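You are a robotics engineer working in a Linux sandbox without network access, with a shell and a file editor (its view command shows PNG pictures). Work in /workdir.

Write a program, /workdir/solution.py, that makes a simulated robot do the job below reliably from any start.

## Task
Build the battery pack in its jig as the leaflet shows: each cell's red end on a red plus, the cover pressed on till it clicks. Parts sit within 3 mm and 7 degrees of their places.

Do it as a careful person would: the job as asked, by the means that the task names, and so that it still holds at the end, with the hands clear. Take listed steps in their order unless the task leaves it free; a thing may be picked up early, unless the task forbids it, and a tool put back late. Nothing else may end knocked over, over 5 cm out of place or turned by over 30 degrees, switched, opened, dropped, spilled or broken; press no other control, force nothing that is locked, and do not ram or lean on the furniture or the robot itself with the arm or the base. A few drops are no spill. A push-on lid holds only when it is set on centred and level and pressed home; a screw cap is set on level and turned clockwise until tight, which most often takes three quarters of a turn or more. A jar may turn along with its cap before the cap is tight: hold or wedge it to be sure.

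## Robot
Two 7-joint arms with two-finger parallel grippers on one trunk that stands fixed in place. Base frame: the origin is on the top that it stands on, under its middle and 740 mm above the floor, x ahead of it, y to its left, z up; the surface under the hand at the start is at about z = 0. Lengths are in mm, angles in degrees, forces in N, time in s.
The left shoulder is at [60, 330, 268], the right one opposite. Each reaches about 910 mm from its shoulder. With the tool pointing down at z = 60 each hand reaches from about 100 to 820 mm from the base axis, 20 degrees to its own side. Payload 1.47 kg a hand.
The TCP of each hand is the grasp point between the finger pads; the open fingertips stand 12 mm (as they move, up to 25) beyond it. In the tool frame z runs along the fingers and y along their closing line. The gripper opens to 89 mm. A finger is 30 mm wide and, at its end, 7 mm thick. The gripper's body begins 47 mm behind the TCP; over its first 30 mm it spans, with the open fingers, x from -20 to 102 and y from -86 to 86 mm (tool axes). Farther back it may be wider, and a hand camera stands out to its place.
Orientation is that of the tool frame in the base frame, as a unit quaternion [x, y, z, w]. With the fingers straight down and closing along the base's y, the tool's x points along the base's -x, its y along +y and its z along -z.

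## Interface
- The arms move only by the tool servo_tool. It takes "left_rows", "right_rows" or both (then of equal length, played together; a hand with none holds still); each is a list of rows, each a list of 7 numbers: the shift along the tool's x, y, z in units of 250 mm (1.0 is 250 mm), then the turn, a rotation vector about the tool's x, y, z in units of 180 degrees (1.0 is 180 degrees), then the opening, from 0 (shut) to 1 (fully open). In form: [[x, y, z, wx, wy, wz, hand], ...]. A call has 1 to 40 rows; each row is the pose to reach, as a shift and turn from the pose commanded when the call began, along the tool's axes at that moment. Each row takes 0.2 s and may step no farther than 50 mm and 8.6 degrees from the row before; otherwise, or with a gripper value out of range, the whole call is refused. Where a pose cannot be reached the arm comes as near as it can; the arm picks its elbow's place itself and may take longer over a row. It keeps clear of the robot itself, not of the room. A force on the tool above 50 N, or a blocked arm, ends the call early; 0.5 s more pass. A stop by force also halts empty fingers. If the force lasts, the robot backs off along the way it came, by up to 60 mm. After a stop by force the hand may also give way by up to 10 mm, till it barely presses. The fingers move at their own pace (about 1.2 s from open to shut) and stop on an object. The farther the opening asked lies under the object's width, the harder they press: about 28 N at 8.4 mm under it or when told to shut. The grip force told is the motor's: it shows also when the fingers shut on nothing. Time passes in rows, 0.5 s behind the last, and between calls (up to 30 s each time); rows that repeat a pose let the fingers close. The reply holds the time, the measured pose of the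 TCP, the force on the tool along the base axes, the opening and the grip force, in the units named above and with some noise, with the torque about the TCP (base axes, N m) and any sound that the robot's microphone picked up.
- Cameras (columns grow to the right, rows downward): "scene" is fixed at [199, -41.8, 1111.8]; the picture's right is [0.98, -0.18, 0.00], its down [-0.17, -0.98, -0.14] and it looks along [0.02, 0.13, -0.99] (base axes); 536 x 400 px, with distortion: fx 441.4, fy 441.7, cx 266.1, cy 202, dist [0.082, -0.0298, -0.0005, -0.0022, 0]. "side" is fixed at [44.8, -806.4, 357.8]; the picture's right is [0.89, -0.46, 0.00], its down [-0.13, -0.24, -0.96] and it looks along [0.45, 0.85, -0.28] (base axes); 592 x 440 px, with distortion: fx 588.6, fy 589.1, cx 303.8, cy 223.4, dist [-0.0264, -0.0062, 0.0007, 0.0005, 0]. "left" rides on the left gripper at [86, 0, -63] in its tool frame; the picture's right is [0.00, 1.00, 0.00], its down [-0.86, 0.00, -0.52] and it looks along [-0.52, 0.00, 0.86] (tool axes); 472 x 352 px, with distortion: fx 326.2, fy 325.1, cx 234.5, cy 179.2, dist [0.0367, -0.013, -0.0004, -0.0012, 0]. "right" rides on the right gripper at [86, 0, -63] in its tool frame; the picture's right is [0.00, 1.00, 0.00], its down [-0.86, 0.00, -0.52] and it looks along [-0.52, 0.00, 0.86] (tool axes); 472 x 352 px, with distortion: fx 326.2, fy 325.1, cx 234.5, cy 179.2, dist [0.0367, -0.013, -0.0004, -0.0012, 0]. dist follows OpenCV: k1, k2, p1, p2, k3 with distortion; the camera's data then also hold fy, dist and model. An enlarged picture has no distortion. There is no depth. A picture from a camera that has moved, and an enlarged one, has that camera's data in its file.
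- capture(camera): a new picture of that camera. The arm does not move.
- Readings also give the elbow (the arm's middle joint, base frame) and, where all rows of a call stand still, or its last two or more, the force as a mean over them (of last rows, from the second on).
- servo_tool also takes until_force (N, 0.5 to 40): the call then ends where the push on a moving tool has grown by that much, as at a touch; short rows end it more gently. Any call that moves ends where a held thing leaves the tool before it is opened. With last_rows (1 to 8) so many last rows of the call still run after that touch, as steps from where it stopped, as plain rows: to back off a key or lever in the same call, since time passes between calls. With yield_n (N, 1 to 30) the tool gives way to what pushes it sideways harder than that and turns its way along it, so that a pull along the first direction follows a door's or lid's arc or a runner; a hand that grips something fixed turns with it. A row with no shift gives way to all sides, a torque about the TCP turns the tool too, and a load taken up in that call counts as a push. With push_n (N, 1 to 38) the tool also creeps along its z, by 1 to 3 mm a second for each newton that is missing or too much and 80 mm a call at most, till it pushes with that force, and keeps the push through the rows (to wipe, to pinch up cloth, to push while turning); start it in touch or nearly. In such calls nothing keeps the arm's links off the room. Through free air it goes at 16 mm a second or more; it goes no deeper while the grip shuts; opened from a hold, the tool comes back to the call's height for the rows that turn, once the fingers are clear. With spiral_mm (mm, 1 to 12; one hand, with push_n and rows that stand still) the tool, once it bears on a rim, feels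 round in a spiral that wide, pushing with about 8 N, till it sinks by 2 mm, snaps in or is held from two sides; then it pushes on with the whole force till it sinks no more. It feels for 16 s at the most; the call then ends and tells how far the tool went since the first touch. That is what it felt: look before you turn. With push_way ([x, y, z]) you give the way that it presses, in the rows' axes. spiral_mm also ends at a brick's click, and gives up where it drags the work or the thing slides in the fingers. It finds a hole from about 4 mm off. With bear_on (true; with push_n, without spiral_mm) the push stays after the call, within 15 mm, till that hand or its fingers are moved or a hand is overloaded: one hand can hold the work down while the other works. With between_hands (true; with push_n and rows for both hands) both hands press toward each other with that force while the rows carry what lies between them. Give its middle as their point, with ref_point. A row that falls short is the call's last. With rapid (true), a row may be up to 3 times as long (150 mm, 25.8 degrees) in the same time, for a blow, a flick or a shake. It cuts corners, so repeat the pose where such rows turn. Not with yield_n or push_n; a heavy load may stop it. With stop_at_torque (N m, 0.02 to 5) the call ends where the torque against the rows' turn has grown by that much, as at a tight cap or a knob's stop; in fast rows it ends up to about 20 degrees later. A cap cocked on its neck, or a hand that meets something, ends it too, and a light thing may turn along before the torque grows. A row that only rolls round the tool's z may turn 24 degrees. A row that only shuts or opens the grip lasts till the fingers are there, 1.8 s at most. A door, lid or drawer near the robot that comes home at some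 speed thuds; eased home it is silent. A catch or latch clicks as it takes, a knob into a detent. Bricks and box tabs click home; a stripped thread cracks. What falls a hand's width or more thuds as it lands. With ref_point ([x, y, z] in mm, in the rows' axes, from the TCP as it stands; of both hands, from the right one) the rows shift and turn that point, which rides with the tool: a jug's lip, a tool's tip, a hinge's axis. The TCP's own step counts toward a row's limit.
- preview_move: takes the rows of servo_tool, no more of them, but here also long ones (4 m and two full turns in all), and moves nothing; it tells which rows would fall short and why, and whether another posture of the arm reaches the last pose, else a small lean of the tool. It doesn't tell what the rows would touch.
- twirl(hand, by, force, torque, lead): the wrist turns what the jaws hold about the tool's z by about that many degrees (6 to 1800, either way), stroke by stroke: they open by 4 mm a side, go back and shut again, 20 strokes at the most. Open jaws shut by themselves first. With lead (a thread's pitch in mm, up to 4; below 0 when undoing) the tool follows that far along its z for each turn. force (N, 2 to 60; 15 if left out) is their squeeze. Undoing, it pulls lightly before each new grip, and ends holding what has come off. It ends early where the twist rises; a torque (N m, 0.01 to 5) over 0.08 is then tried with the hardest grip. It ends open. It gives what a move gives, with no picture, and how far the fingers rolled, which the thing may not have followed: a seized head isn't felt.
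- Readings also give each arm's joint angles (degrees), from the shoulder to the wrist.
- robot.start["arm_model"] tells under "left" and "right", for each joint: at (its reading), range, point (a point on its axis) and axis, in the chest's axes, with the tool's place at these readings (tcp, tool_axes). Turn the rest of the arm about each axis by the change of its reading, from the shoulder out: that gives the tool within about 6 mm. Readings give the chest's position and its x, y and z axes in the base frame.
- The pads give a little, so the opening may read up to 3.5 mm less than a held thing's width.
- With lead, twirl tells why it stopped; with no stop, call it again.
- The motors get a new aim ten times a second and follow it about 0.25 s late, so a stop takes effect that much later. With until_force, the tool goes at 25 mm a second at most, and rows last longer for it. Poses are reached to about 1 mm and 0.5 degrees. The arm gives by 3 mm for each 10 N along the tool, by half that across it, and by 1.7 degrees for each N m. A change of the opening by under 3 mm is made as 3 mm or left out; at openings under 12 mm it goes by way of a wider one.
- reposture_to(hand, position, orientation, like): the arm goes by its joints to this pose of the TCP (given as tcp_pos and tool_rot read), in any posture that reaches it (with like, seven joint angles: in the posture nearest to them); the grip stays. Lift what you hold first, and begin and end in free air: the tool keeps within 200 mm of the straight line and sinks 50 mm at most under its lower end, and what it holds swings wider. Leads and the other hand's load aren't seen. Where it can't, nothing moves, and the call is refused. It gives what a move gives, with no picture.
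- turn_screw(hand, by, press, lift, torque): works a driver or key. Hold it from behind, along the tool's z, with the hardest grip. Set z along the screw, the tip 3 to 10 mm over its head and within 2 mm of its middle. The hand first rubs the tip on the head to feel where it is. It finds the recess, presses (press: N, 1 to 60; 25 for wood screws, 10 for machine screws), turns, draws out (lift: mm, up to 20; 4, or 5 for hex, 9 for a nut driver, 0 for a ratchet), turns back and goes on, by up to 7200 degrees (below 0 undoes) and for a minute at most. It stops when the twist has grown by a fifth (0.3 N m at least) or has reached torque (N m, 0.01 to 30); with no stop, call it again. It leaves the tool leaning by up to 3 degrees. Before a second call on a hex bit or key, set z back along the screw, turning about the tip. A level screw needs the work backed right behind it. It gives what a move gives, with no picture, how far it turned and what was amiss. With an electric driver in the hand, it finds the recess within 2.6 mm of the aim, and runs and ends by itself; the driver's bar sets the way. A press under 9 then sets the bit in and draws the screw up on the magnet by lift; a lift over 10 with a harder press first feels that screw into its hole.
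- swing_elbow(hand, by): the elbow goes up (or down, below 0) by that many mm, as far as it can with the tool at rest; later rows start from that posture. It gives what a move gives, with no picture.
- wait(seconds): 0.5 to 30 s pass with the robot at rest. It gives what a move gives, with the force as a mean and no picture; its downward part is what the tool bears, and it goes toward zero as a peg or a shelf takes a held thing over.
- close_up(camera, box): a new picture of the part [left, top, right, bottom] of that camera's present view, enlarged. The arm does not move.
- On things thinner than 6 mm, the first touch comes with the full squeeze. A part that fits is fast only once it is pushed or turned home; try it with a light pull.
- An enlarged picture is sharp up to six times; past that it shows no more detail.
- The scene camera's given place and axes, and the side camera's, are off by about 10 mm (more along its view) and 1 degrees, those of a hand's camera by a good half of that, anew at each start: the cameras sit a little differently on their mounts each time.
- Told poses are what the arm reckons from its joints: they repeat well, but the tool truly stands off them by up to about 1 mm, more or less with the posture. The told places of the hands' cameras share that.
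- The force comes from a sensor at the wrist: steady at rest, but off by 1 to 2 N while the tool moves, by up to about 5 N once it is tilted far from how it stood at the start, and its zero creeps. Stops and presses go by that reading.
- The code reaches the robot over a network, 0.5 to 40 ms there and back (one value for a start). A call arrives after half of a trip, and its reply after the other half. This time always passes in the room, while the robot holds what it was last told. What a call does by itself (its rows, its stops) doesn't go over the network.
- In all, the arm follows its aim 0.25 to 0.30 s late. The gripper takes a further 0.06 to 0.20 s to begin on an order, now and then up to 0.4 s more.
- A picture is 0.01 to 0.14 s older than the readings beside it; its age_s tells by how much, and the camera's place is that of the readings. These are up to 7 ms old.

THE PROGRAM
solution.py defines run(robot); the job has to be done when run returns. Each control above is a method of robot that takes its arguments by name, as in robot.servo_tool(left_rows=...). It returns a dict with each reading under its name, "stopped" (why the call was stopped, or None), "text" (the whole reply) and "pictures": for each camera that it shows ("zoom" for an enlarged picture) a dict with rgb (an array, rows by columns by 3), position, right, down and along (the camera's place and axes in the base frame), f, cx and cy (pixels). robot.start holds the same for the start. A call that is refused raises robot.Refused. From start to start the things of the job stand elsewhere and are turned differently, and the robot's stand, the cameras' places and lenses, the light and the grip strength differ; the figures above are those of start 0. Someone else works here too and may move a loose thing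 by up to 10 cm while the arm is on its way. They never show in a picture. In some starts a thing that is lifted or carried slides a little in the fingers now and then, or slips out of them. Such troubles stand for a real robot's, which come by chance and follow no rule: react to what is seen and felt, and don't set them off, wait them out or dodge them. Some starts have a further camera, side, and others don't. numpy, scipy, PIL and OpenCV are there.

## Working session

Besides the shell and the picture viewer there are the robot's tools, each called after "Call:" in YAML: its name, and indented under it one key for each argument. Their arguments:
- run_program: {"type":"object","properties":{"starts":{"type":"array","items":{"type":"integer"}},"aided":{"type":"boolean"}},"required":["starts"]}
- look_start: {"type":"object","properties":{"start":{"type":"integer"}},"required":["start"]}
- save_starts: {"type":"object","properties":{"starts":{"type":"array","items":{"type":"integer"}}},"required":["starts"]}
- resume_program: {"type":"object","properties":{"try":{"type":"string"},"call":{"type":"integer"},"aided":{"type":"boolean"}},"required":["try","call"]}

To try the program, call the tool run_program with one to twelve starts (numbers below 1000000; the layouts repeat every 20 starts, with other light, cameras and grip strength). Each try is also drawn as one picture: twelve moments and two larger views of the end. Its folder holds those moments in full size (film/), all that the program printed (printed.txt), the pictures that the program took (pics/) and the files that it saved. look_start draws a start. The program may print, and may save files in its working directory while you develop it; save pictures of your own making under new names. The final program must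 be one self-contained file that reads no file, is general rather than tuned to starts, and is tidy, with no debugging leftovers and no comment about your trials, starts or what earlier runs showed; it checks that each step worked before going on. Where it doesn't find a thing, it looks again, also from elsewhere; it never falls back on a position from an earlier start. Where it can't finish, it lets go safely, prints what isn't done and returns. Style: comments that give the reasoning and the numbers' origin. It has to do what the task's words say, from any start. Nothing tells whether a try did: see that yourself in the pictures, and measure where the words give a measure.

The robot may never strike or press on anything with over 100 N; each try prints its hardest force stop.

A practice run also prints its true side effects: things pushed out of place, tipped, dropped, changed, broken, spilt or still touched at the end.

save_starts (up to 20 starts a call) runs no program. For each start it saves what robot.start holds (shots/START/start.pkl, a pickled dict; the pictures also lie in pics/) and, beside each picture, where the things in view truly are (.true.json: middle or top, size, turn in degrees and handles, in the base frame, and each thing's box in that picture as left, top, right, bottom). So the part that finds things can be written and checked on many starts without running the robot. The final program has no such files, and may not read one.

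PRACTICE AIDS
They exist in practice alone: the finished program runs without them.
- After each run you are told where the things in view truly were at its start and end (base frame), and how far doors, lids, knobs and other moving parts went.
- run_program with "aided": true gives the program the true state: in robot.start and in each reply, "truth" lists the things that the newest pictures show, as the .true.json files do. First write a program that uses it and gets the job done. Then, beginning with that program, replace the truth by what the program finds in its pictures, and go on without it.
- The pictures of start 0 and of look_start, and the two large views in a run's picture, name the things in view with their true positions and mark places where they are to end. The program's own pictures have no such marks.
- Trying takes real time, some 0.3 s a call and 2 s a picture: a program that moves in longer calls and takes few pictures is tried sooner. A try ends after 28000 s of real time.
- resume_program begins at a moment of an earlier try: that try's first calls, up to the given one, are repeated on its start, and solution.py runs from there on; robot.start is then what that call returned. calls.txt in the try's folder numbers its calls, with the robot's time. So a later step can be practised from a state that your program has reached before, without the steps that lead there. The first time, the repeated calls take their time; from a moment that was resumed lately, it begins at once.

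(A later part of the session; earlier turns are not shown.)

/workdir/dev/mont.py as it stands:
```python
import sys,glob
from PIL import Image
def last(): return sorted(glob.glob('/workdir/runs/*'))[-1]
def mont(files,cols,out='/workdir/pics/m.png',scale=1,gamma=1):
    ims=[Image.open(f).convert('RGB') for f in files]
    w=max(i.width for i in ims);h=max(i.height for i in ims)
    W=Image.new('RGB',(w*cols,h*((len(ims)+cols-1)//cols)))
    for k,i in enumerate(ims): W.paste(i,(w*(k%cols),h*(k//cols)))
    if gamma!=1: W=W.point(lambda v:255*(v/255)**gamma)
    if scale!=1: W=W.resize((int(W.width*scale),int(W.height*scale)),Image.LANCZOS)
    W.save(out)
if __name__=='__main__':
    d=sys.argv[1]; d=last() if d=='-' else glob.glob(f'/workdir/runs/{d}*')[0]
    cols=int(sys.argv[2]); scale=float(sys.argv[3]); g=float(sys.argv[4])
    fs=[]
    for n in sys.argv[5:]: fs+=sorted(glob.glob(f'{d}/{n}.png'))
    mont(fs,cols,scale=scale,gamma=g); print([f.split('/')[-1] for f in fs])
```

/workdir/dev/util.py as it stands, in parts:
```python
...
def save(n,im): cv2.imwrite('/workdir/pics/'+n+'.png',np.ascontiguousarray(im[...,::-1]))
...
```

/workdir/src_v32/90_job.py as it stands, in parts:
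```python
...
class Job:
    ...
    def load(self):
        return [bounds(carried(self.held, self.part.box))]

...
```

View /workdir/runs/032_start616/film.png

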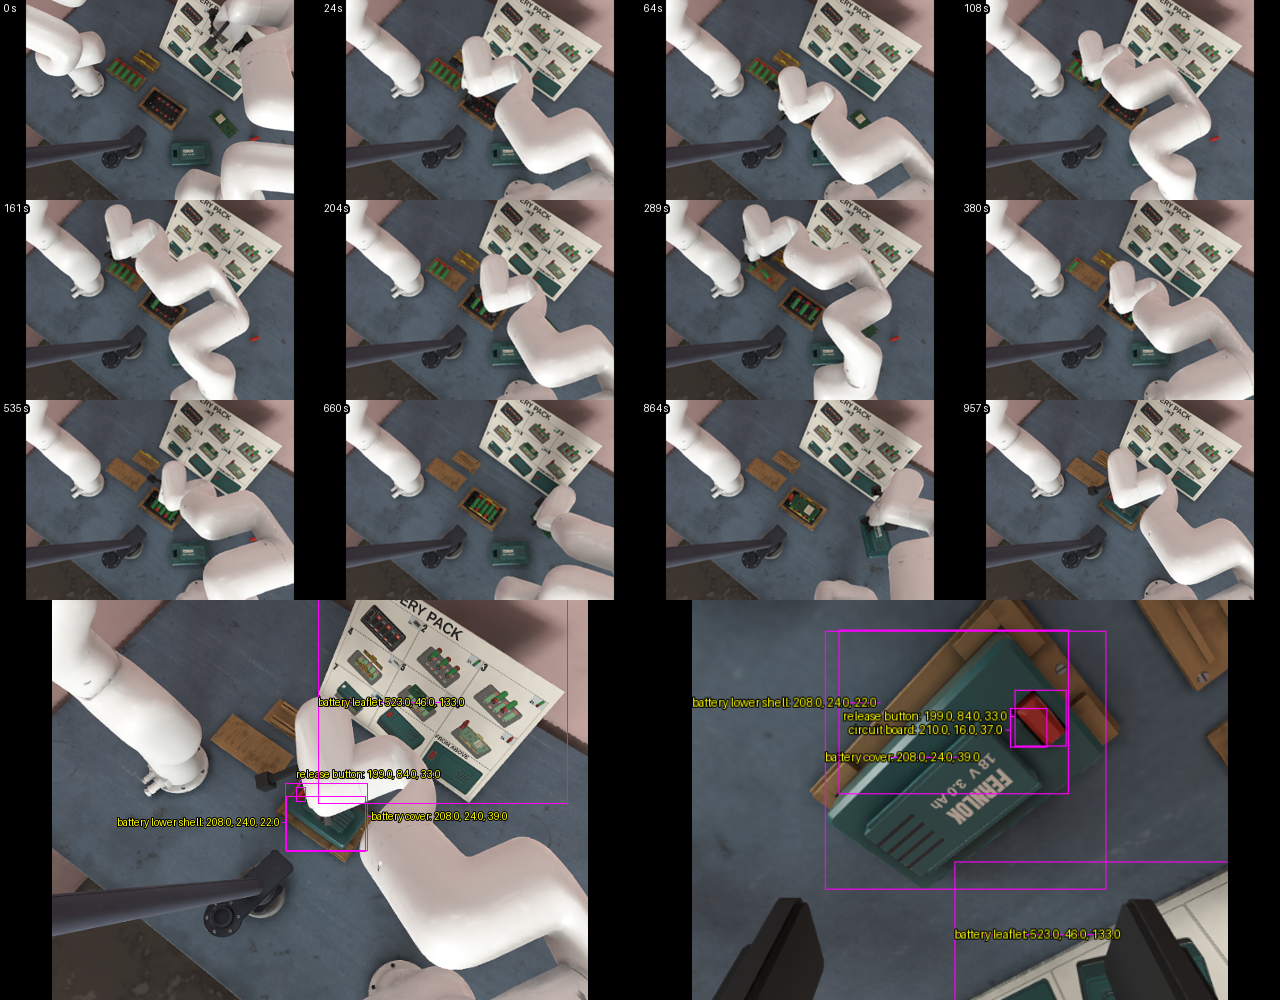

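```bash
cd /workdir && python3 dev/mont.py 032_start616 3 0.9 0.8 pics/024_zoom pics/217_zoom pics/401_zoom pics/398_zoom pics/445_zoom pics/497_zoom
```

```text
['024_zoom.png', '217_zoom.png', '401_zoom.png', '398_zoom.png', '445_zoom.png', '497_zoom.png']
```

View /workdir/pics/m.png

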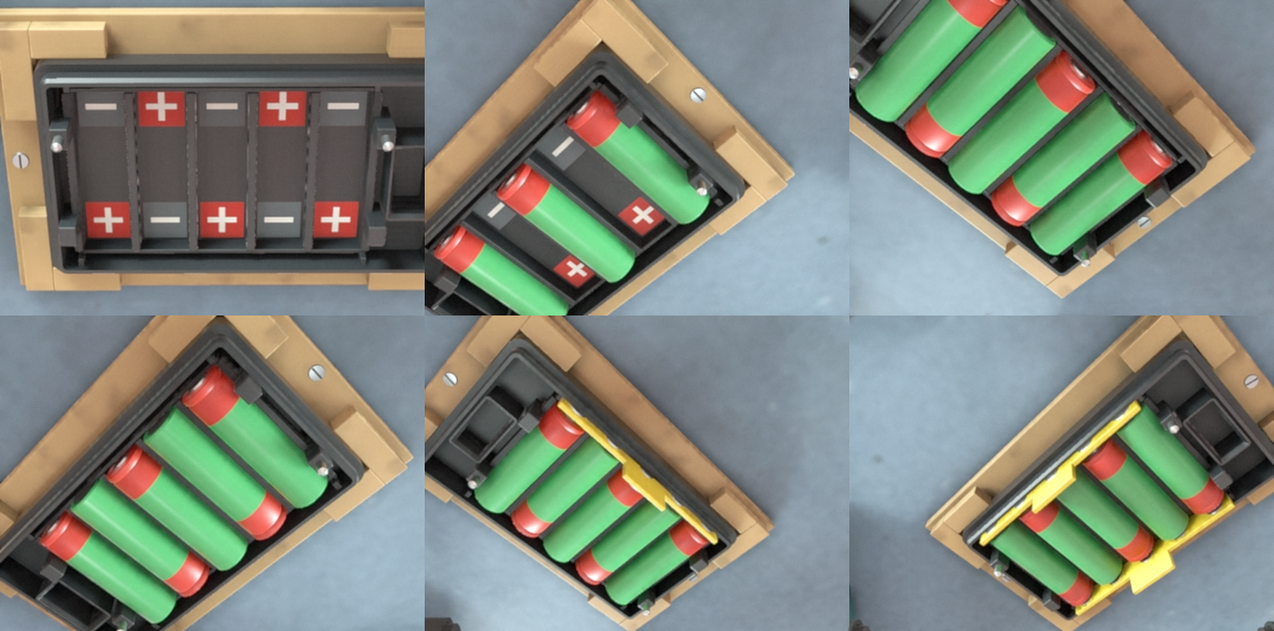

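Call:
run_program:
  starts: [700,702,704,705,707,708,709,710,711,716,719,721]

```text
start 700: the program ran to its end; ended at 850 s after 587 calls; force stops 0; side effects: none; picture: runs/033_start700/film.png
truly, at the start (base frame, mm): battery cell middle [242.0, 366.0, 15.0], turned -81.0 degrees; battery cell middle [248.0, 334.0, 15.0], turned -81.0 degrees; battery cell middle [253.0, 301.0, 15.0], turned -81.0 degrees; battery cell middle [258.0, 268.0, 15.0], turned -81.0 degrees; battery cell middle [263.0, 236.0, 15.0], turned -81.0 degrees; contact strip middle [342.0, 280.0, 20.0], turned -81.0 degrees; contact strip middle [382.0, 286.0, 20.0], turned -81.0 degrees; circuit board middle [372.0, -216.0, 7.0], turned -4.0 degrees; release button middle [158.0, -62.0, 23.0], turned 113.0 degrees; battery cover middle [142.0, -195.0, 21.0], turned -148.0 degrees
truly, at the end (base frame, mm): battery cell middle [263.0, 43.0, 19.0], turned 99.0 degrees; battery cell middle [257.0, 88.0, 19.0], turned 99.0 degrees; battery cell middle [266.0, 22.0, 19.0], turned -81.0 degrees; battery cell middle [260.0, 65.0, 19.0], turned -80.0 degrees; battery cell middle [253.0, 109.0, 19.0], turned -81.0 degrees; contact strip middle [296.0, 71.0, 26.0], turned -81.0 degrees; contact strip middle [223.0, 59.0, 26.0], turned -81.0 degrees; circuit board middle [260.0, 64.0, 37.0], turned -82.0 degrees; release button middle [248.0, 134.0, 33.0], turned 99.0 degrees; battery cover middle [258.0, 74.0, 39.0], turned -81.0 degrees; battery lower shell middle [258.0, 74.0, 22.0], turned -81.0 degrees; battery leaflet middle [530.0, 93.0, 133.0], turned -88.0 degrees
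The pack is built and its cover has clicked.

start 702: the program ran to its end; ended at 736 s after 524 calls; force stops 0; side effects: none; picture: runs/033_start702/film.png
truly, at the start (base frame, mm): battery cell middle [242.0, 216.0, 15.0], turned -81.0 degrees; battery cell middle [248.0, 184.0, 15.0], turned -81.0 degrees; battery cell middle [253.0, 151.0, 15.0], turned -81.0 degrees; battery cell middle [258.0, 118.0, 15.0], turned -81.0 degrees; battery cell middle [263.0, 86.0, 15.0], turned -81.0 degrees; contact strip middle [342.0, 130.0, 20.0], turned -81.0 degrees; contact strip middle [382.0, 136.0, 20.0], turned -81.0 degrees; circuit board middle [485.0, -396.0, 7.0], turned 168.0 degrees; release button middle [404.0, -3.0, 23.0], turned -89.0 degrees; battery cover middle [260.0, -338.0, 21.0], turned -169.0 degrees; battery leaflet middle [568.0, 0.0, 133.0], turned -84.0 degrees; battery lower shell middle [258.0, -76.0, 22.0], turned -81.0 degrees
truly, at the end (base frame, mm): battery cell middle [263.0, -107.0, 19.0], turned 99.0 degrees; battery cell middle [256.0, -62.0, 19.0], turned 99.0 degrees; battery cell middle [267.0, -129.0, 19.0], turned -81.0 degrees; battery cell middle [260.0, -84.0, 19.0], turned -81.0 degrees; battery cell middle [252.0, -41.0, 19.0], turned -81.0 degrees; contact strip middle [223.0, -90.0, 26.0], turned -81.0 degrees; contact strip middle [296.0, -79.0, 26.0], turned -81.0 degrees; circuit board middle [260.0, -84.0, 37.0], turned -81.0 degrees; release button middle [249.0, -16.0, 33.0], turned -80.0 degrees; battery cover middle [258.0, -76.0, 39.0], turned -81.0 degrees; battery lower shell middle [258.0, -76.0, 22.0], turned -81.0 degrees; battery leaflet middle [568.0, 0.0, 133.0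], turned -84.0 degrees
The pack is built and its cover has clicked.

start 704: the program ran to its end; ended at 855 s after 605 calls; force stops 0; side effects: none; picture: runs/033_start704/film.png
truly, at the start (base frame, mm): battery cell middle [292.0, 216.0, 15.0], turned -81.0 degrees; battery cell middle [298.0, 184.0, 15.0], turned -81.0 degrees; battery cell middle [303.0, 151.0, 15.0], turned -81.0 degrees; battery cell middle [308.0, 118.0, 15.0], turned -81.0 degrees; battery cell middle [313.0, 86.0, 15.0], turned -81.0 degrees; contact strip middle [392.0, 130.0, 20.0], turned -81.0 degrees; contact strip middle [432.0, 136.0, 20.0], turned -81.0 degrees; circuit board middle [409.0, -392.0, 7.0], turned -93.0 degrees; release button middle [406.0, -11.0, 23.0], turned -78.0 degrees; battery cover middle [239.0, -409.0, 21.0], turned 118.0 degrees; battery lower shell middle [308.0, -76.0, 22.0], turned -81.0 degrees; battery leaflet middle [598.0, 9.0, 133.0], turned -85.0 degrees
truly, at the end (base frame, mm): battery cell middle [313.0, -106.0, 19.0], turned 99.0 degrees; battery cell middle [306.0, -62.0, 19.0], turned 98.0 degrees; battery cell middle [317.0, -128.0, 19.0], turned -81.0 degrees; battery cell middle [309.0, -84.0, 19.0], turned -81.0 degrees; battery cell middle [303.0, -40.0, 19.0], turned -81.0 degrees; contact strip middle [345.0, -79.0, 26.0], turned -81.0 degrees; contact strip middle [273.0, -90.0, 26.0], turned -81.0 degrees; circuit board middle [310.0, -84.0, 37.0], turned -81.0 degrees; release button middle [299.0, -16.0, 33.0], turned -81.0 degrees; battery cover middle [308.0, -75.0, 39.0], turned -81.0 degrees; battery lower shell middle [308.0, -75.0, 22.0], turned -81.0 degrees; battery leaflet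 middle [598.0, 9.0, 133.0], turned -85.0 degrees
The pack is built and its cover has clicked.

start 705: the program ran to its end; ended at 739 s after 515 calls; force stops 0; side effects: none; picture: runs/033_start705/film.png
truly, at the start (base frame, mm): battery cell middle [243.0, 316.0, 15.0], turned -81.0 degrees; battery cell middle [248.0, 284.0, 15.0], turned -81.0 degrees; battery cell middle [253.0, 251.0, 15.0], turned -81.0 degrees; battery cell middle [258.0, 218.0, 15.0], turned -81.0 degrees; battery cell middle [263.0, 186.0, 15.0], turned -81.0 degrees; contact strip middle [342.0, 230.0, 20.0], turned -81.0 degrees; contact strip middle [382.0, 236.0, 20.0], turned -81.0 degrees; circuit board middle [463.0, -228.0, 7.0], turned 178.0 degrees; release button middle [250.0, 135.0, 23.0], turned -31.0 degrees; battery cover middle [164.0, -143.0, 21.0], turned -20.0 degrees; battery leaflet middle [552.0, 141.0, 133.0], turned -79.0 degrees; battery lower shell middle [258.0, 24.0, 22.0], turned -81.0 degrees
truly, at the end (base frame, mm): battery cell middle [262.0, -7.0, 19.0], turned 99.0 degrees; battery cell middle [256.0, 38.0, 19.0], turned 99.0 degrees; battery cell middle [267.0, -29.0, 19.0], turned -80.0 degrees; battery cell middle [259.0, 16.0, 19.0], turned -81.0 degrees; battery cell middle [253.0, 59.0, 19.0], turned -82.0 degrees; contact strip middle [296.0, 21.0, 26.0], turned -81.0 degrees; contact strip middle [223.0, 9.0, 26.0], turned -81.0 degrees; circuit board middle [260.0, 16.0, 37.0], turned -81.0 degrees; release button middle [249.0, 84.0, 33.0], turned -81.0 degrees; battery cover middle [258.0, 24.0, 39.0], turned -81.0 degrees; battery lower shell middle [258.0, 24.0, 22.0], turned -81.0 degrees; battery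 leaflet middle [552.0, 141.0, 133.0], turned -79.0 degrees
The pack is built and its cover has clicked.

start 707: the program ran to its end; ended at 739 s after 517 calls; force stops 0; side effects: none; picture: runs/033_start707/film.png
truly, at the start (base frame, mm): battery cell middle [292.0, 216.0, 15.0], turned -81.0 degrees; battery cell middle [298.0, 184.0, 15.0], turned -81.0 degrees; battery cell middle [303.0, 151.0, 15.0], turned -81.0 degrees; battery cell middle [308.0, 118.0, 15.0], turned -81.0 degrees; battery cell middle [313.0, 86.0, 15.0], turned -81.0 degrees; contact strip middle [392.0, 130.0, 20.0], turned -81.0 degrees; contact strip middle [432.0, 136.0, 20.0], turned -81.0 degrees; circuit board middle [435.0, -467.0, 7.0], turned -14.0 degrees; release button middle [437.0, -88.0, 23.0], turned -33.0 degrees; battery cover middle [348.0, -306.0, 21.0], turned 114.0 degrees; battery leaflet middle [610.0, -64.0, 133.0], turned -80.0 degrees; battery lower shell middle [308.0, -76.0, 22.0], turned -81.0 degrees
truly, at the end (base frame, mm): battery cell middle [313.0, -106.0, 19.0], turned 99.0 degrees; battery cell middle [307.0, -62.0, 19.0], turned 99.0 degrees; battery cell middle [317.0, -128.0, 19.0], turned -81.0 degrees; battery cell middle [311.0, -85.0, 19.0], turned -81.0 degrees; battery cell middle [303.0, -41.0, 19.0], turned -81.0 degrees; contact strip middle [346.0, -78.0, 26.0], turned -81.0 degrees; contact strip middle [274.0, -90.0, 26.0], turned -81.0 degrees; circuit board middle [311.0, -85.0, 37.0], turned -81.0 degrees; release button middle [300.0, -15.0, 33.0], turned 99.0 degrees; battery cover middle [309.0, -76.0, 39.0], turned -81.0 degrees; battery lower shell middle [309.0, -76.0, 22.0], turned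 -81.0 degrees; battery leaflet middle [610.0, -64.0, 133.0], turned -80.0 degrees
The pack is built and its cover has clicked.

start 708: the program ran to its end; ended at 1199 s after 765 calls; force stops 0; side effects: none; picture: runs/033_start708/film.png
truly, at the start (base frame, mm): battery cell middle [292.0, 266.0, 15.0], turned -81.0 degrees; battery cell middle [298.0, 234.0, 15.0], turned -81.0 degrees; battery cell middle [303.0, 201.0, 15.0], turned -81.0 degrees; battery cell middle [308.0, 168.0, 15.0], turned -81.0 degrees; battery cell middle [313.0, 136.0, 15.0], turned -81.0 degrees; contact strip middle [392.0, 180.0, 20.0], turned -81.0 degrees; contact strip middle [432.0, 186.0, 20.0], turned -81.0 degrees; circuit board middle [477.0, -381.0, 7.0], turned -92.0 degrees; release button middle [411.0, -180.0, 23.0], turned -107.0 degrees; battery cover middle [290.0, -320.0, 21.0], turned 178.0 degrees; battery leaflet middle [622.0, -7.0, 133.0], turned -83.0 degrees; battery lower shell middle [308.0, -26.0, 22.0], turned -81.0 degrees
truly, at the end (base frame, mm): battery cell middle [314.0, -57.0, 19.0], turned 99.0 degrees; battery cell middle [306.0, -13.0, 19.0], turned 99.0 degrees; battery cell middle [317.0, -79.0, 19.0], turned -81.0 degrees; battery cell middle [310.0, -35.0, 19.0], turned -81.0 degrees; battery cell middle [303.0, 9.0, 19.0], turned -81.0 degrees; contact strip middle [346.0, -29.0, 26.0], turned -81.0 degrees; contact strip middle [274.0, -40.0, 26.0], turned -81.0 degrees; circuit board middle [311.0, -35.0, 37.0], turned -81.0 degrees; release button middle [300.0, 34.0, 33.0], turned -81.0 degrees; battery cover middle [309.0, -26.0, 39.0], turned -81.0 degrees; battery lower shell middle [309.0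, -26.0, 22.0], turned -81.0 degrees; battery leaflet middle [622.0, -7.0, 133.0], turned -83.0 degrees
the far contact strip: it slipped out of the fingers
the far contact strip: it slipped out of the fingers
the near contact strip: no loose contact strip was seen
the cover: it slipped out of the fingers
the cover: it slipped out of the fingers
The pack is built and its cover has clicked.

start 709: the program ran to its end; ended at 831 s after 583 calls; force stops 0; side effects: none; picture: runs/033_start709/film.png
truly, at the start (base frame, mm): battery cell middle [292.0, 216.0, 15.0], turned -81.0 degrees; battery cell middle [298.0, 184.0, 15.0], turned -81.0 degrees; battery cell middle [303.0, 151.0, 15.0], turned -81.0 degrees; battery cell middle [308.0, 118.0, 15.0], turned -81.0 degrees; battery cell middle [313.0, 86.0, 15.0], turned -81.0 degrees; contact strip middle [392.0, 130.0, 20.0], turned -81.0 degrees; contact strip middle [432.0, 136.0, 20.0], turned -81.0 degrees; circuit board middle [435.0, -143.0, 7.0], turned 86.0 degrees; release button middle [184.0, -24.0, 23.0], turned 29.0 degrees; battery cover middle [296.0, -314.0, 21.0], turned 159.0 degrees; battery lower shell middle [308.0, -76.0, 22.0], turned -81.0 degrees; battery leaflet middle [616.0, -31.0, 133.0], turned -80.0 degrees
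truly, at the end (base frame, mm): battery cell middle [313.0, -107.0, 19.0], turned 99.0 degrees; battery cell middle [306.0, -63.0, 19.0], turned 99.0 degrees; battery cell middle [317.0, -129.0, 19.0], turned 99.0 degrees; battery cell middle [310.0, -85.0, 19.0], turned -81.0 degrees; battery cell middle [303.0, -41.0, 19.0], turned -81.0 degrees; contact strip middle [345.0, -79.0, 26.0], turned -81.0 degrees; contact strip middle [274.0, -90.0, 26.0], turned -81.0 degrees; circuit board middle [310.0, -84.0, 37.0], turned -81.0 degrees; release button middle [299.0, -16.0, 33.0], turned -82.0 degrees; battery cover middle [309.0, -76.0, 39.0], turned -81.0 degrees; battery lower shell middle [309.0, -76.0, 22.0], turned -81.0 degrees; battery leaflet middle [616.0, -31.0, 133.0], turned -80.0 degrees
the cell in bay 5: it slipped out of the fingers
The pack is built and its cover has clicked.

start 710: the program ran to its end; ended at 755 s after 519 calls; force stops 0; side effects: none; picture: runs/033_start710/film.png
truly, at the start (base frame, mm): battery cell middle [292.0, 216.0, 15.0], turned -81.0 degrees; battery cell middle [298.0, 184.0, 15.0], turned -81.0 degrees; battery cell middle [303.0, 151.0, 15.0], turned -81.0 degrees; battery cell middle [308.0, 118.0, 15.0], turned -81.0 degrees; battery cell middle [313.0, 86.0, 15.0], turned -81.0 degrees; contact strip middle [392.0, 130.0, 20.0], turned -81.0 degrees; contact strip middle [432.0, 136.0, 20.0], turned -81.0 degrees; circuit board middle [507.0, -351.0, 7.0], turned 7.0 degrees; release button middle [429.0, -37.0, 23.0], turned -173.0 degrees; battery cover middle [252.0, -357.0, 21.0], turned 178.0 degrees; battery leaflet middle [605.0, 43.0, 133.0], turned -82.0 degrees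; battery lower shell middle [308.0, -76.0, 22.0], turned -81.0 degrees
truly, at the end (base frame, mm): battery cell middle [313.0, -106.0, 19.0], turned 99.0 degrees; battery cell middle [307.0, -63.0, 19.0], turned 99.0 degrees; battery cell middle [317.0, -128.0, 19.0], turned -82.0 degrees; battery cell middle [311.0, -84.0, 19.0], turned -81.0 degrees; battery cell middle [303.0, -40.0, 19.0], turned -81.0 degrees; contact strip middle [346.0, -79.0, 26.0], turned -81.0 degrees; contact strip middle [274.0, -91.0, 26.0], turned -81.0 degrees; circuit board middle [311.0, -85.0, 37.0], turned -81.0 degrees; release button middle [299.0, -15.0, 33.0], turned -81.0 degrees; battery cover middle [309.0, -75.0, 39.0], turned -81.0 degrees; battery lower shell middle [309.0, -75.0, 22.0], turned -81.0 degrees; battery leaflet middle [605.0, 43.0, 133.0], turned -82.0 degrees
The pack is built and its cover has clicked.

start 711: the program ran to its end; ended at 822 s after 560 calls; force stops 0; side effects: none; picture: runs/033_start711/film.png
truly, at the start (base frame, mm): battery cell middle [292.0, 266.0, 15.0], turned -81.0 degrees; battery cell middle [298.0, 234.0, 15.0], turned -81.0 degrees; battery cell middle [303.0, 201.0, 15.0], turned -81.0 degrees; battery cell middle [308.0, 168.0, 15.0], turned -81.0 degrees; battery cell middle [312.0, 135.0, 15.0], turned -82.0 degrees; contact strip middle [392.0, 180.0, 20.0], turned -81.0 degrees; contact strip middle [432.0, 186.0, 20.0], turned -81.0 degrees; circuit board middle [490.0, -315.0, 7.0], turned -94.0 degrees; release button middle [197.0, -83.0, 23.0], turned 93.0 degrees; battery cover middle [246.0, -277.0, 21.0], turned -127.0 degrees; battery leaflet middle [616.0, 34.0,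 133.0], turned -82.0 degrees; battery lower shell middle [308.0, -26.0, 22.0], turned -81.0 degrees
truly, at the end (base frame, mm): battery cell middle [307.0, -13.0, 19.0], turned 100.0 degrees; battery cell middle [317.0, -78.0, 19.0], turned -81.0 degrees; battery cell middle [310.0, -35.0, 19.0], turned -81.0 degrees; battery cell middle [313.0, -56.0, 19.0], turned 99.0 degrees; battery cell middle [303.0, 9.0, 19.0], turned -81.0 degrees; contact strip middle [345.0, -30.0, 26.0], turned -81.0 degrees; contact strip middle [274.0, -40.0, 26.0], turned -81.0 degrees; circuit board middle [311.0, -34.0, 37.0], turned -81.0 degrees; release button middle [299.0, 34.0, 33.0], turned 99.0 degrees; battery cover middle [309.0, -26.0, 39.0], turned -81.0 degrees; battery lower shell middle [309.0, -26.0, 22.0], turned -81.0 degrees; battery leaflet middle [616.0, 34.0, 133.0], turned -82.0 degrees
the cell in bay 3: it slipped out of the fingers
The pack is built and its cover has clicked.

start 716: the program ran to its end; ended at 847 s after 610 calls; force stops 0; side effects: none; picture: runs/033_start716/film.png
truly, at the start (base frame, mm): battery cell middle [192.0, 316.0, 15.0], turned -81.0 degrees; battery cell middle [198.0, 284.0, 15.0], turned -81.0 degrees; battery cell middle [203.0, 251.0, 15.0], turned -81.0 degrees; battery cell middle [208.0, 218.0, 15.0], turned -81.0 degrees; battery cell middle [213.0, 186.0, 15.0], turned -81.0 degrees; contact strip middle [292.0, 230.0, 20.0], turned -81.0 degrees; contact strip middle [332.0, 236.0, 20.0], turned -81.0 degrees; circuit board middle [344.0, -204.0, 7.0], turned 84.0 degrees; release button middle [378.0, -332.0, 23.0], turned -117.0 degrees; battery cover middle [150.0,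 -189.0, 21.0], turned -42.0 degrees; battery leaflet middle [523.0, 46.0, 133.0], turned -84.0 degrees; battery lower shell middle [208.0, 24.0, 22.0], turned -81.0 degrees
truly, at the end (base frame, mm): battery cell middle [213.0, -6.0, 19.0], turned 99.0 degrees; battery cell middle [206.0, 38.0, 19.0], turned 99.0 degrees; battery cell middle [217.0, -28.0, 19.0], turned -81.0 degrees; battery cell middle [210.0, 16.0, 19.0], turned -80.0 degrees; battery cell middle [203.0, 60.0, 19.0], turned -81.0 degrees; contact strip middle [246.0, 21.0, 26.0], turned -81.0 degrees; contact strip middle [173.0, 9.0, 26.0], turned -81.0 degrees; circuit board middle [210.0, 16.0, 37.0], turned -81.0 degrees; release button middle [199.0, 85.0, 33.0], turned -81.0 degrees; battery cover middle [208.0, 25.0, 39.0], turned -81.0 degrees; battery lower shell middle [208.0, 25.0, 22.0], turned -81.0 degrees; battery leaflet middle [523.0, 46.0, 133.0], turned -84.0 degrees
The pack is built and its cover has clicked.

start 719: the program ran to its end; ended at 898 s after 614 calls; force stops 0; side effects: none; picture: runs/033_start719/film.png
truly, at the start (base frame, mm): battery cell middle [242.0, 366.0, 15.0], turned -81.0 degrees; battery cell middle [248.0, 334.0, 15.0], turned -81.0 degrees; battery cell middle [253.0, 301.0, 15.0], turned -81.0 degrees; battery cell middle [258.0, 268.0, 15.0], turned -81.0 degrees; battery cell middle [263.0, 236.0, 15.0], turned -81.0 degrees; contact strip middle [342.0, 280.0, 20.0], turned -81.0 degrees; contact strip middle [382.0, 286.0, 20.0], turned -81.0 degrees; circuit board middle [373.0, -290.0, 7.0], turned 55.0 degrees; release button middle [370.0, -38.0, 23.0], turned -156.0 degrees; battery cover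 middle [139.0, -157.0, 21.0], turned 17.0 degrees; battery leaflet middle [576.0, 95.0, 133.0], turned -78.0 degrees; battery lower shell middle [258.0, 74.0, 22.0], turned -81.0 degrees
truly, at the end (base frame, mm): battery cell middle [263.0, 43.0, 19.0], turned 99.0 degrees; battery cell middle [256.0, 87.0, 19.0], turned 99.0 degrees; battery cell middle [267.0, 22.0, 19.0], turned -81.0 degrees; battery cell middle [260.0, 65.0, 19.0], turned -80.0 degrees; battery cell middle [253.0, 109.0, 19.0], turned -81.0 degrees; contact strip middle [296.0, 71.0, 26.0], turned -81.0 degrees; contact strip middle [224.0, 59.0, 26.0], turned -81.0 degrees; circuit board middle [260.0, 65.0, 37.0], turned -81.0 degrees; release button middle [249.0, 134.0, 33.0], turned -81.0 degrees; battery cover middle [258.0, 74.0, 39.0], turned -81.0 degrees; battery lower shell middle [258.0, 74.0, 22.0], turned -81.0 degrees; battery leaflet middle [576.0, 95.0, 133.0], turned -78.0 degrees
the near contact strip: it slipped out of the fingers
the cover: it slipped out of the fingers
The pack is built and its cover has clicked.

start 721: the program ran to its end; ended at 829 s after 597 calls; force stops 0; side effects: none; picture: runs/033_start721/film.png
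truly, at the start (base frame, mm): battery cell middle [242.0, 216.0, 15.0], turned -81.0 degrees; battery cell middle [248.0, 184.0, 15.0], turned -81.0 degrees; battery cell middle [253.0, 151.0, 15.0], turned -81.0 degrees; battery cell middle [258.0, 118.0, 15.0], turned -81.0 degrees; battery cell middle [264.0, 86.0, 15.0], turned -81.0 degrees; contact strip middle [342.0, 130.0, 20.0], turned -81.0 degrees; contact strip middle [382.0, 136.0, 20.0], turned -81.0 degrees; circuit board middle [498.0, -396.0, 7.0], turned -78.0 degrees; release button middle [375.0, -18.0, 23.0], turned -162.0 degrees; battery cover middle [206.0, -315.0, 21.0], turned 105.0 degrees; battery leaflet middle [542.0, -24.0, 133.0], turned -91.0 degrees; battery lower shell middle [258.0, -76.0, 22.0], turned -81.0 degrees
truly, at the end (base frame, mm): battery cell middle [263.0, -107.0, 19.0], turned 99.0 degrees; battery cell middle [256.0, -62.0, 19.0], turned 99.0 degrees; battery cell middle [267.0, -129.0, 19.0], turned -81.0 degrees; battery cell middle [260.0, -85.0, 19.0], turned -81.0 degrees; battery cell middle [252.0, -41.0, 19.0], turned -81.0 degrees; contact strip middle [223.0, -91.0, 26.0], turned -81.0 degrees; contact strip middle [296.0, -79.0, 26.0], turned -81.0 degrees; circuit board middle [260.0, -84.0, 37.0], turned -81.0 degrees; release button middle [249.0, -16.0, 33.0], turned -79.0 degrees; battery cover middle [258.0, -76.0, 39.0], turned -81.0 degrees; battery lower shell middle [258.0, -76.0, 22.0], turned -81.0 degrees; battery leaflet middle [542.0, -24.0, 133.0], turned -91.0 degrees
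The pack is built and its cover has clicked.
```

```bash
cd /workdir && python3 - <<'EOF'
import glob,json,numpy as np
from PIL import Image, ImageDraw
def near(run,shell,kind='zoom'):
    out=[]
    for f in sorted(glob.glob(f'runs/{run}/pics/*{kind}.json')):
        d=json.load(open(f)); p=np.array(d['position']); a=np.array(d['along']); g=p+a*(20-p[2])/a[2]
        if np.linalg.norm(g[:2]-shell)<70: out.append(f.replace('.json','.png'))
    return out
def share(f):
    a=np.asarray(Image.open(f).convert('RGB')).astype(int)
    return ((a[...,1]>a[...,0]+15)&(a[...,1]>a[...,2]+10)).mean(), ((a[...,0]>a[...,2]+60)&(a[...,1]>a[...,2]+55)&(a[...,0]-a[...,1]<30)).mean(), ((a[...,1]>a[...,0]+15)&(a[...,2]>a[...,0]+15)&(abs(a[...,1]-a[...,2])<12)).mean()
pick=[]
fs=near('033_start709',(308,-76)); sh=[share(f) for f in fs]
k=next(i for i,s in enumerate(sh) if i>14 and s[1]>.004 and s[0]>.1); pick+=[fs[13],fs[k-2],fs[k-1]]
for run,shell in (('033_start708',(308,-26)),('033_start719',(258,74))):
    fs=near(run,shell); print(run,[f.split('/')[-1][:3] for f in fs[-9:]],[f.split('/')[-1][:3] for f in near(run,shell,'right')[-3:]])
    pick+=[fs[-4],fs[-3],fs[-1]]
W=Image.new('RGB',(400*3,298*3))
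for i,f in enumerate(pick):
    im=Image.open(f).convert('RGB').resize((400,298)); ImageDraw.Draw(im).text((4,4),f[9:17]+' '+f.split('/')[-1][:3]); W.paste(im,(400*(i%3),298*(i//3)))
W.save('pics/m.png')
EOF
```

```text
033_start708 ['565', '576', '579', '621', '635', '649', '802', '816', '819'] ['478', '708', '761']
033_start719 ['433', '476', '488', '491', '533', '547', '648', '661', '665'] ['388', '605']
```

View /workdir/pics/m.png

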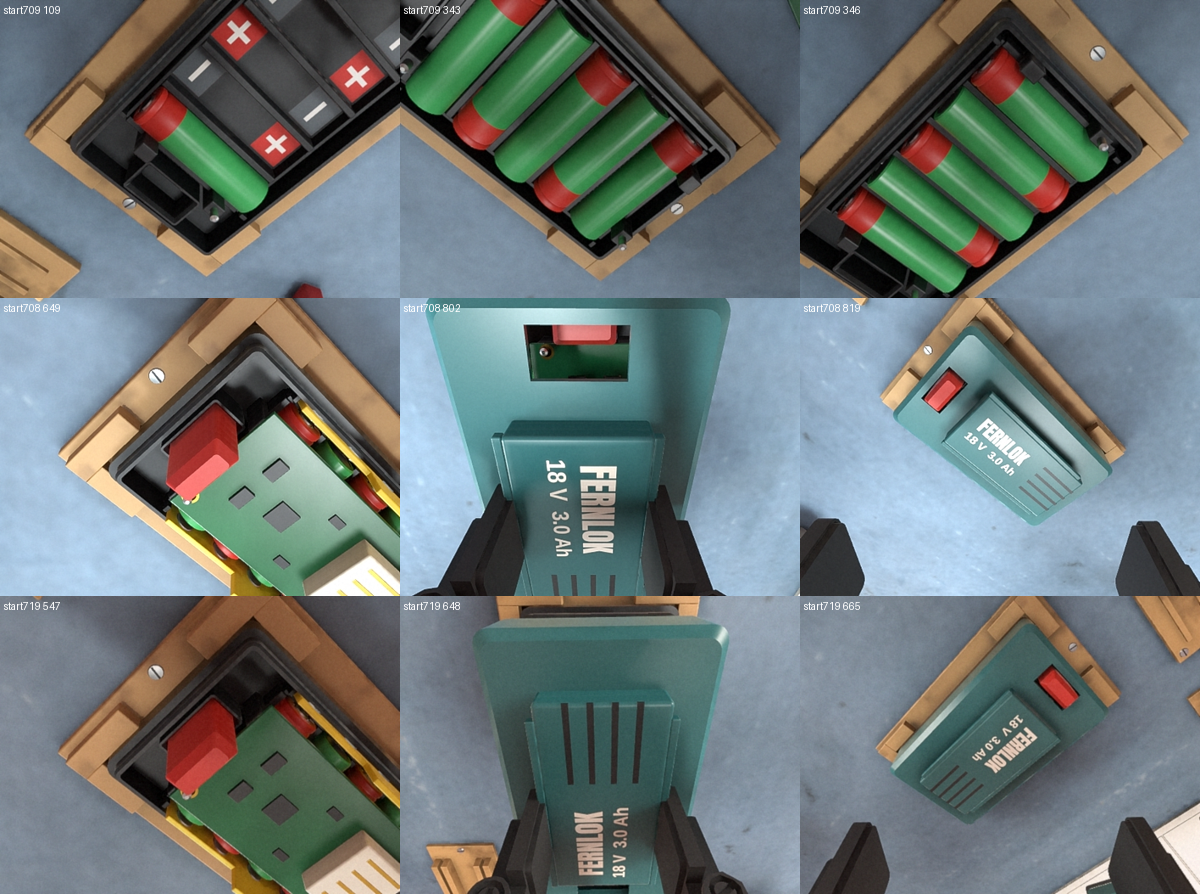

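```bash
cd /workdir && md5sum solution.py solution_v32.py runs/033_start721/solution.py runs/032_start600/solution.py 2>/dev/null; grep -n -E "^(import|from) " solution.py; grep -c -E "dbg\(|open\(|pickle|truth" solution.py; for f in runs/03[23]_*/printed.txt; do n=$(grep -c slipped $f); [ $n -gt 0 ] && echo -n "$(echo $f | cut -d/ -f2):$n "; done; echo; grep -L "The pack is built" runs/03[23]_*/printed.txt
```

```text
909098aa91323cfa45414a53ace7d996  solution.py
909098aa91323cfa45414a53ace7d996  solution_v32.py
909098aa91323cfa45414a53ace7d996  runs/033_start721/solution.py
909098aa91323cfa45414a53ace7d996  runs/032_start600/solution.py
15:import functools
16:import itertools
17:import math
18:from collections import namedtuple
20:import cv2
21:import numpy as np
22:from scipy.optimize import least_squares
23:from scipy.spatial import ConvexHull
24:from scipy.spatial.transform import Rotation
0
032_start616:1 032_start623:1 032_start632:2 033_start708:4 033_start709:1 033_start711:1 033_start719:2 
```

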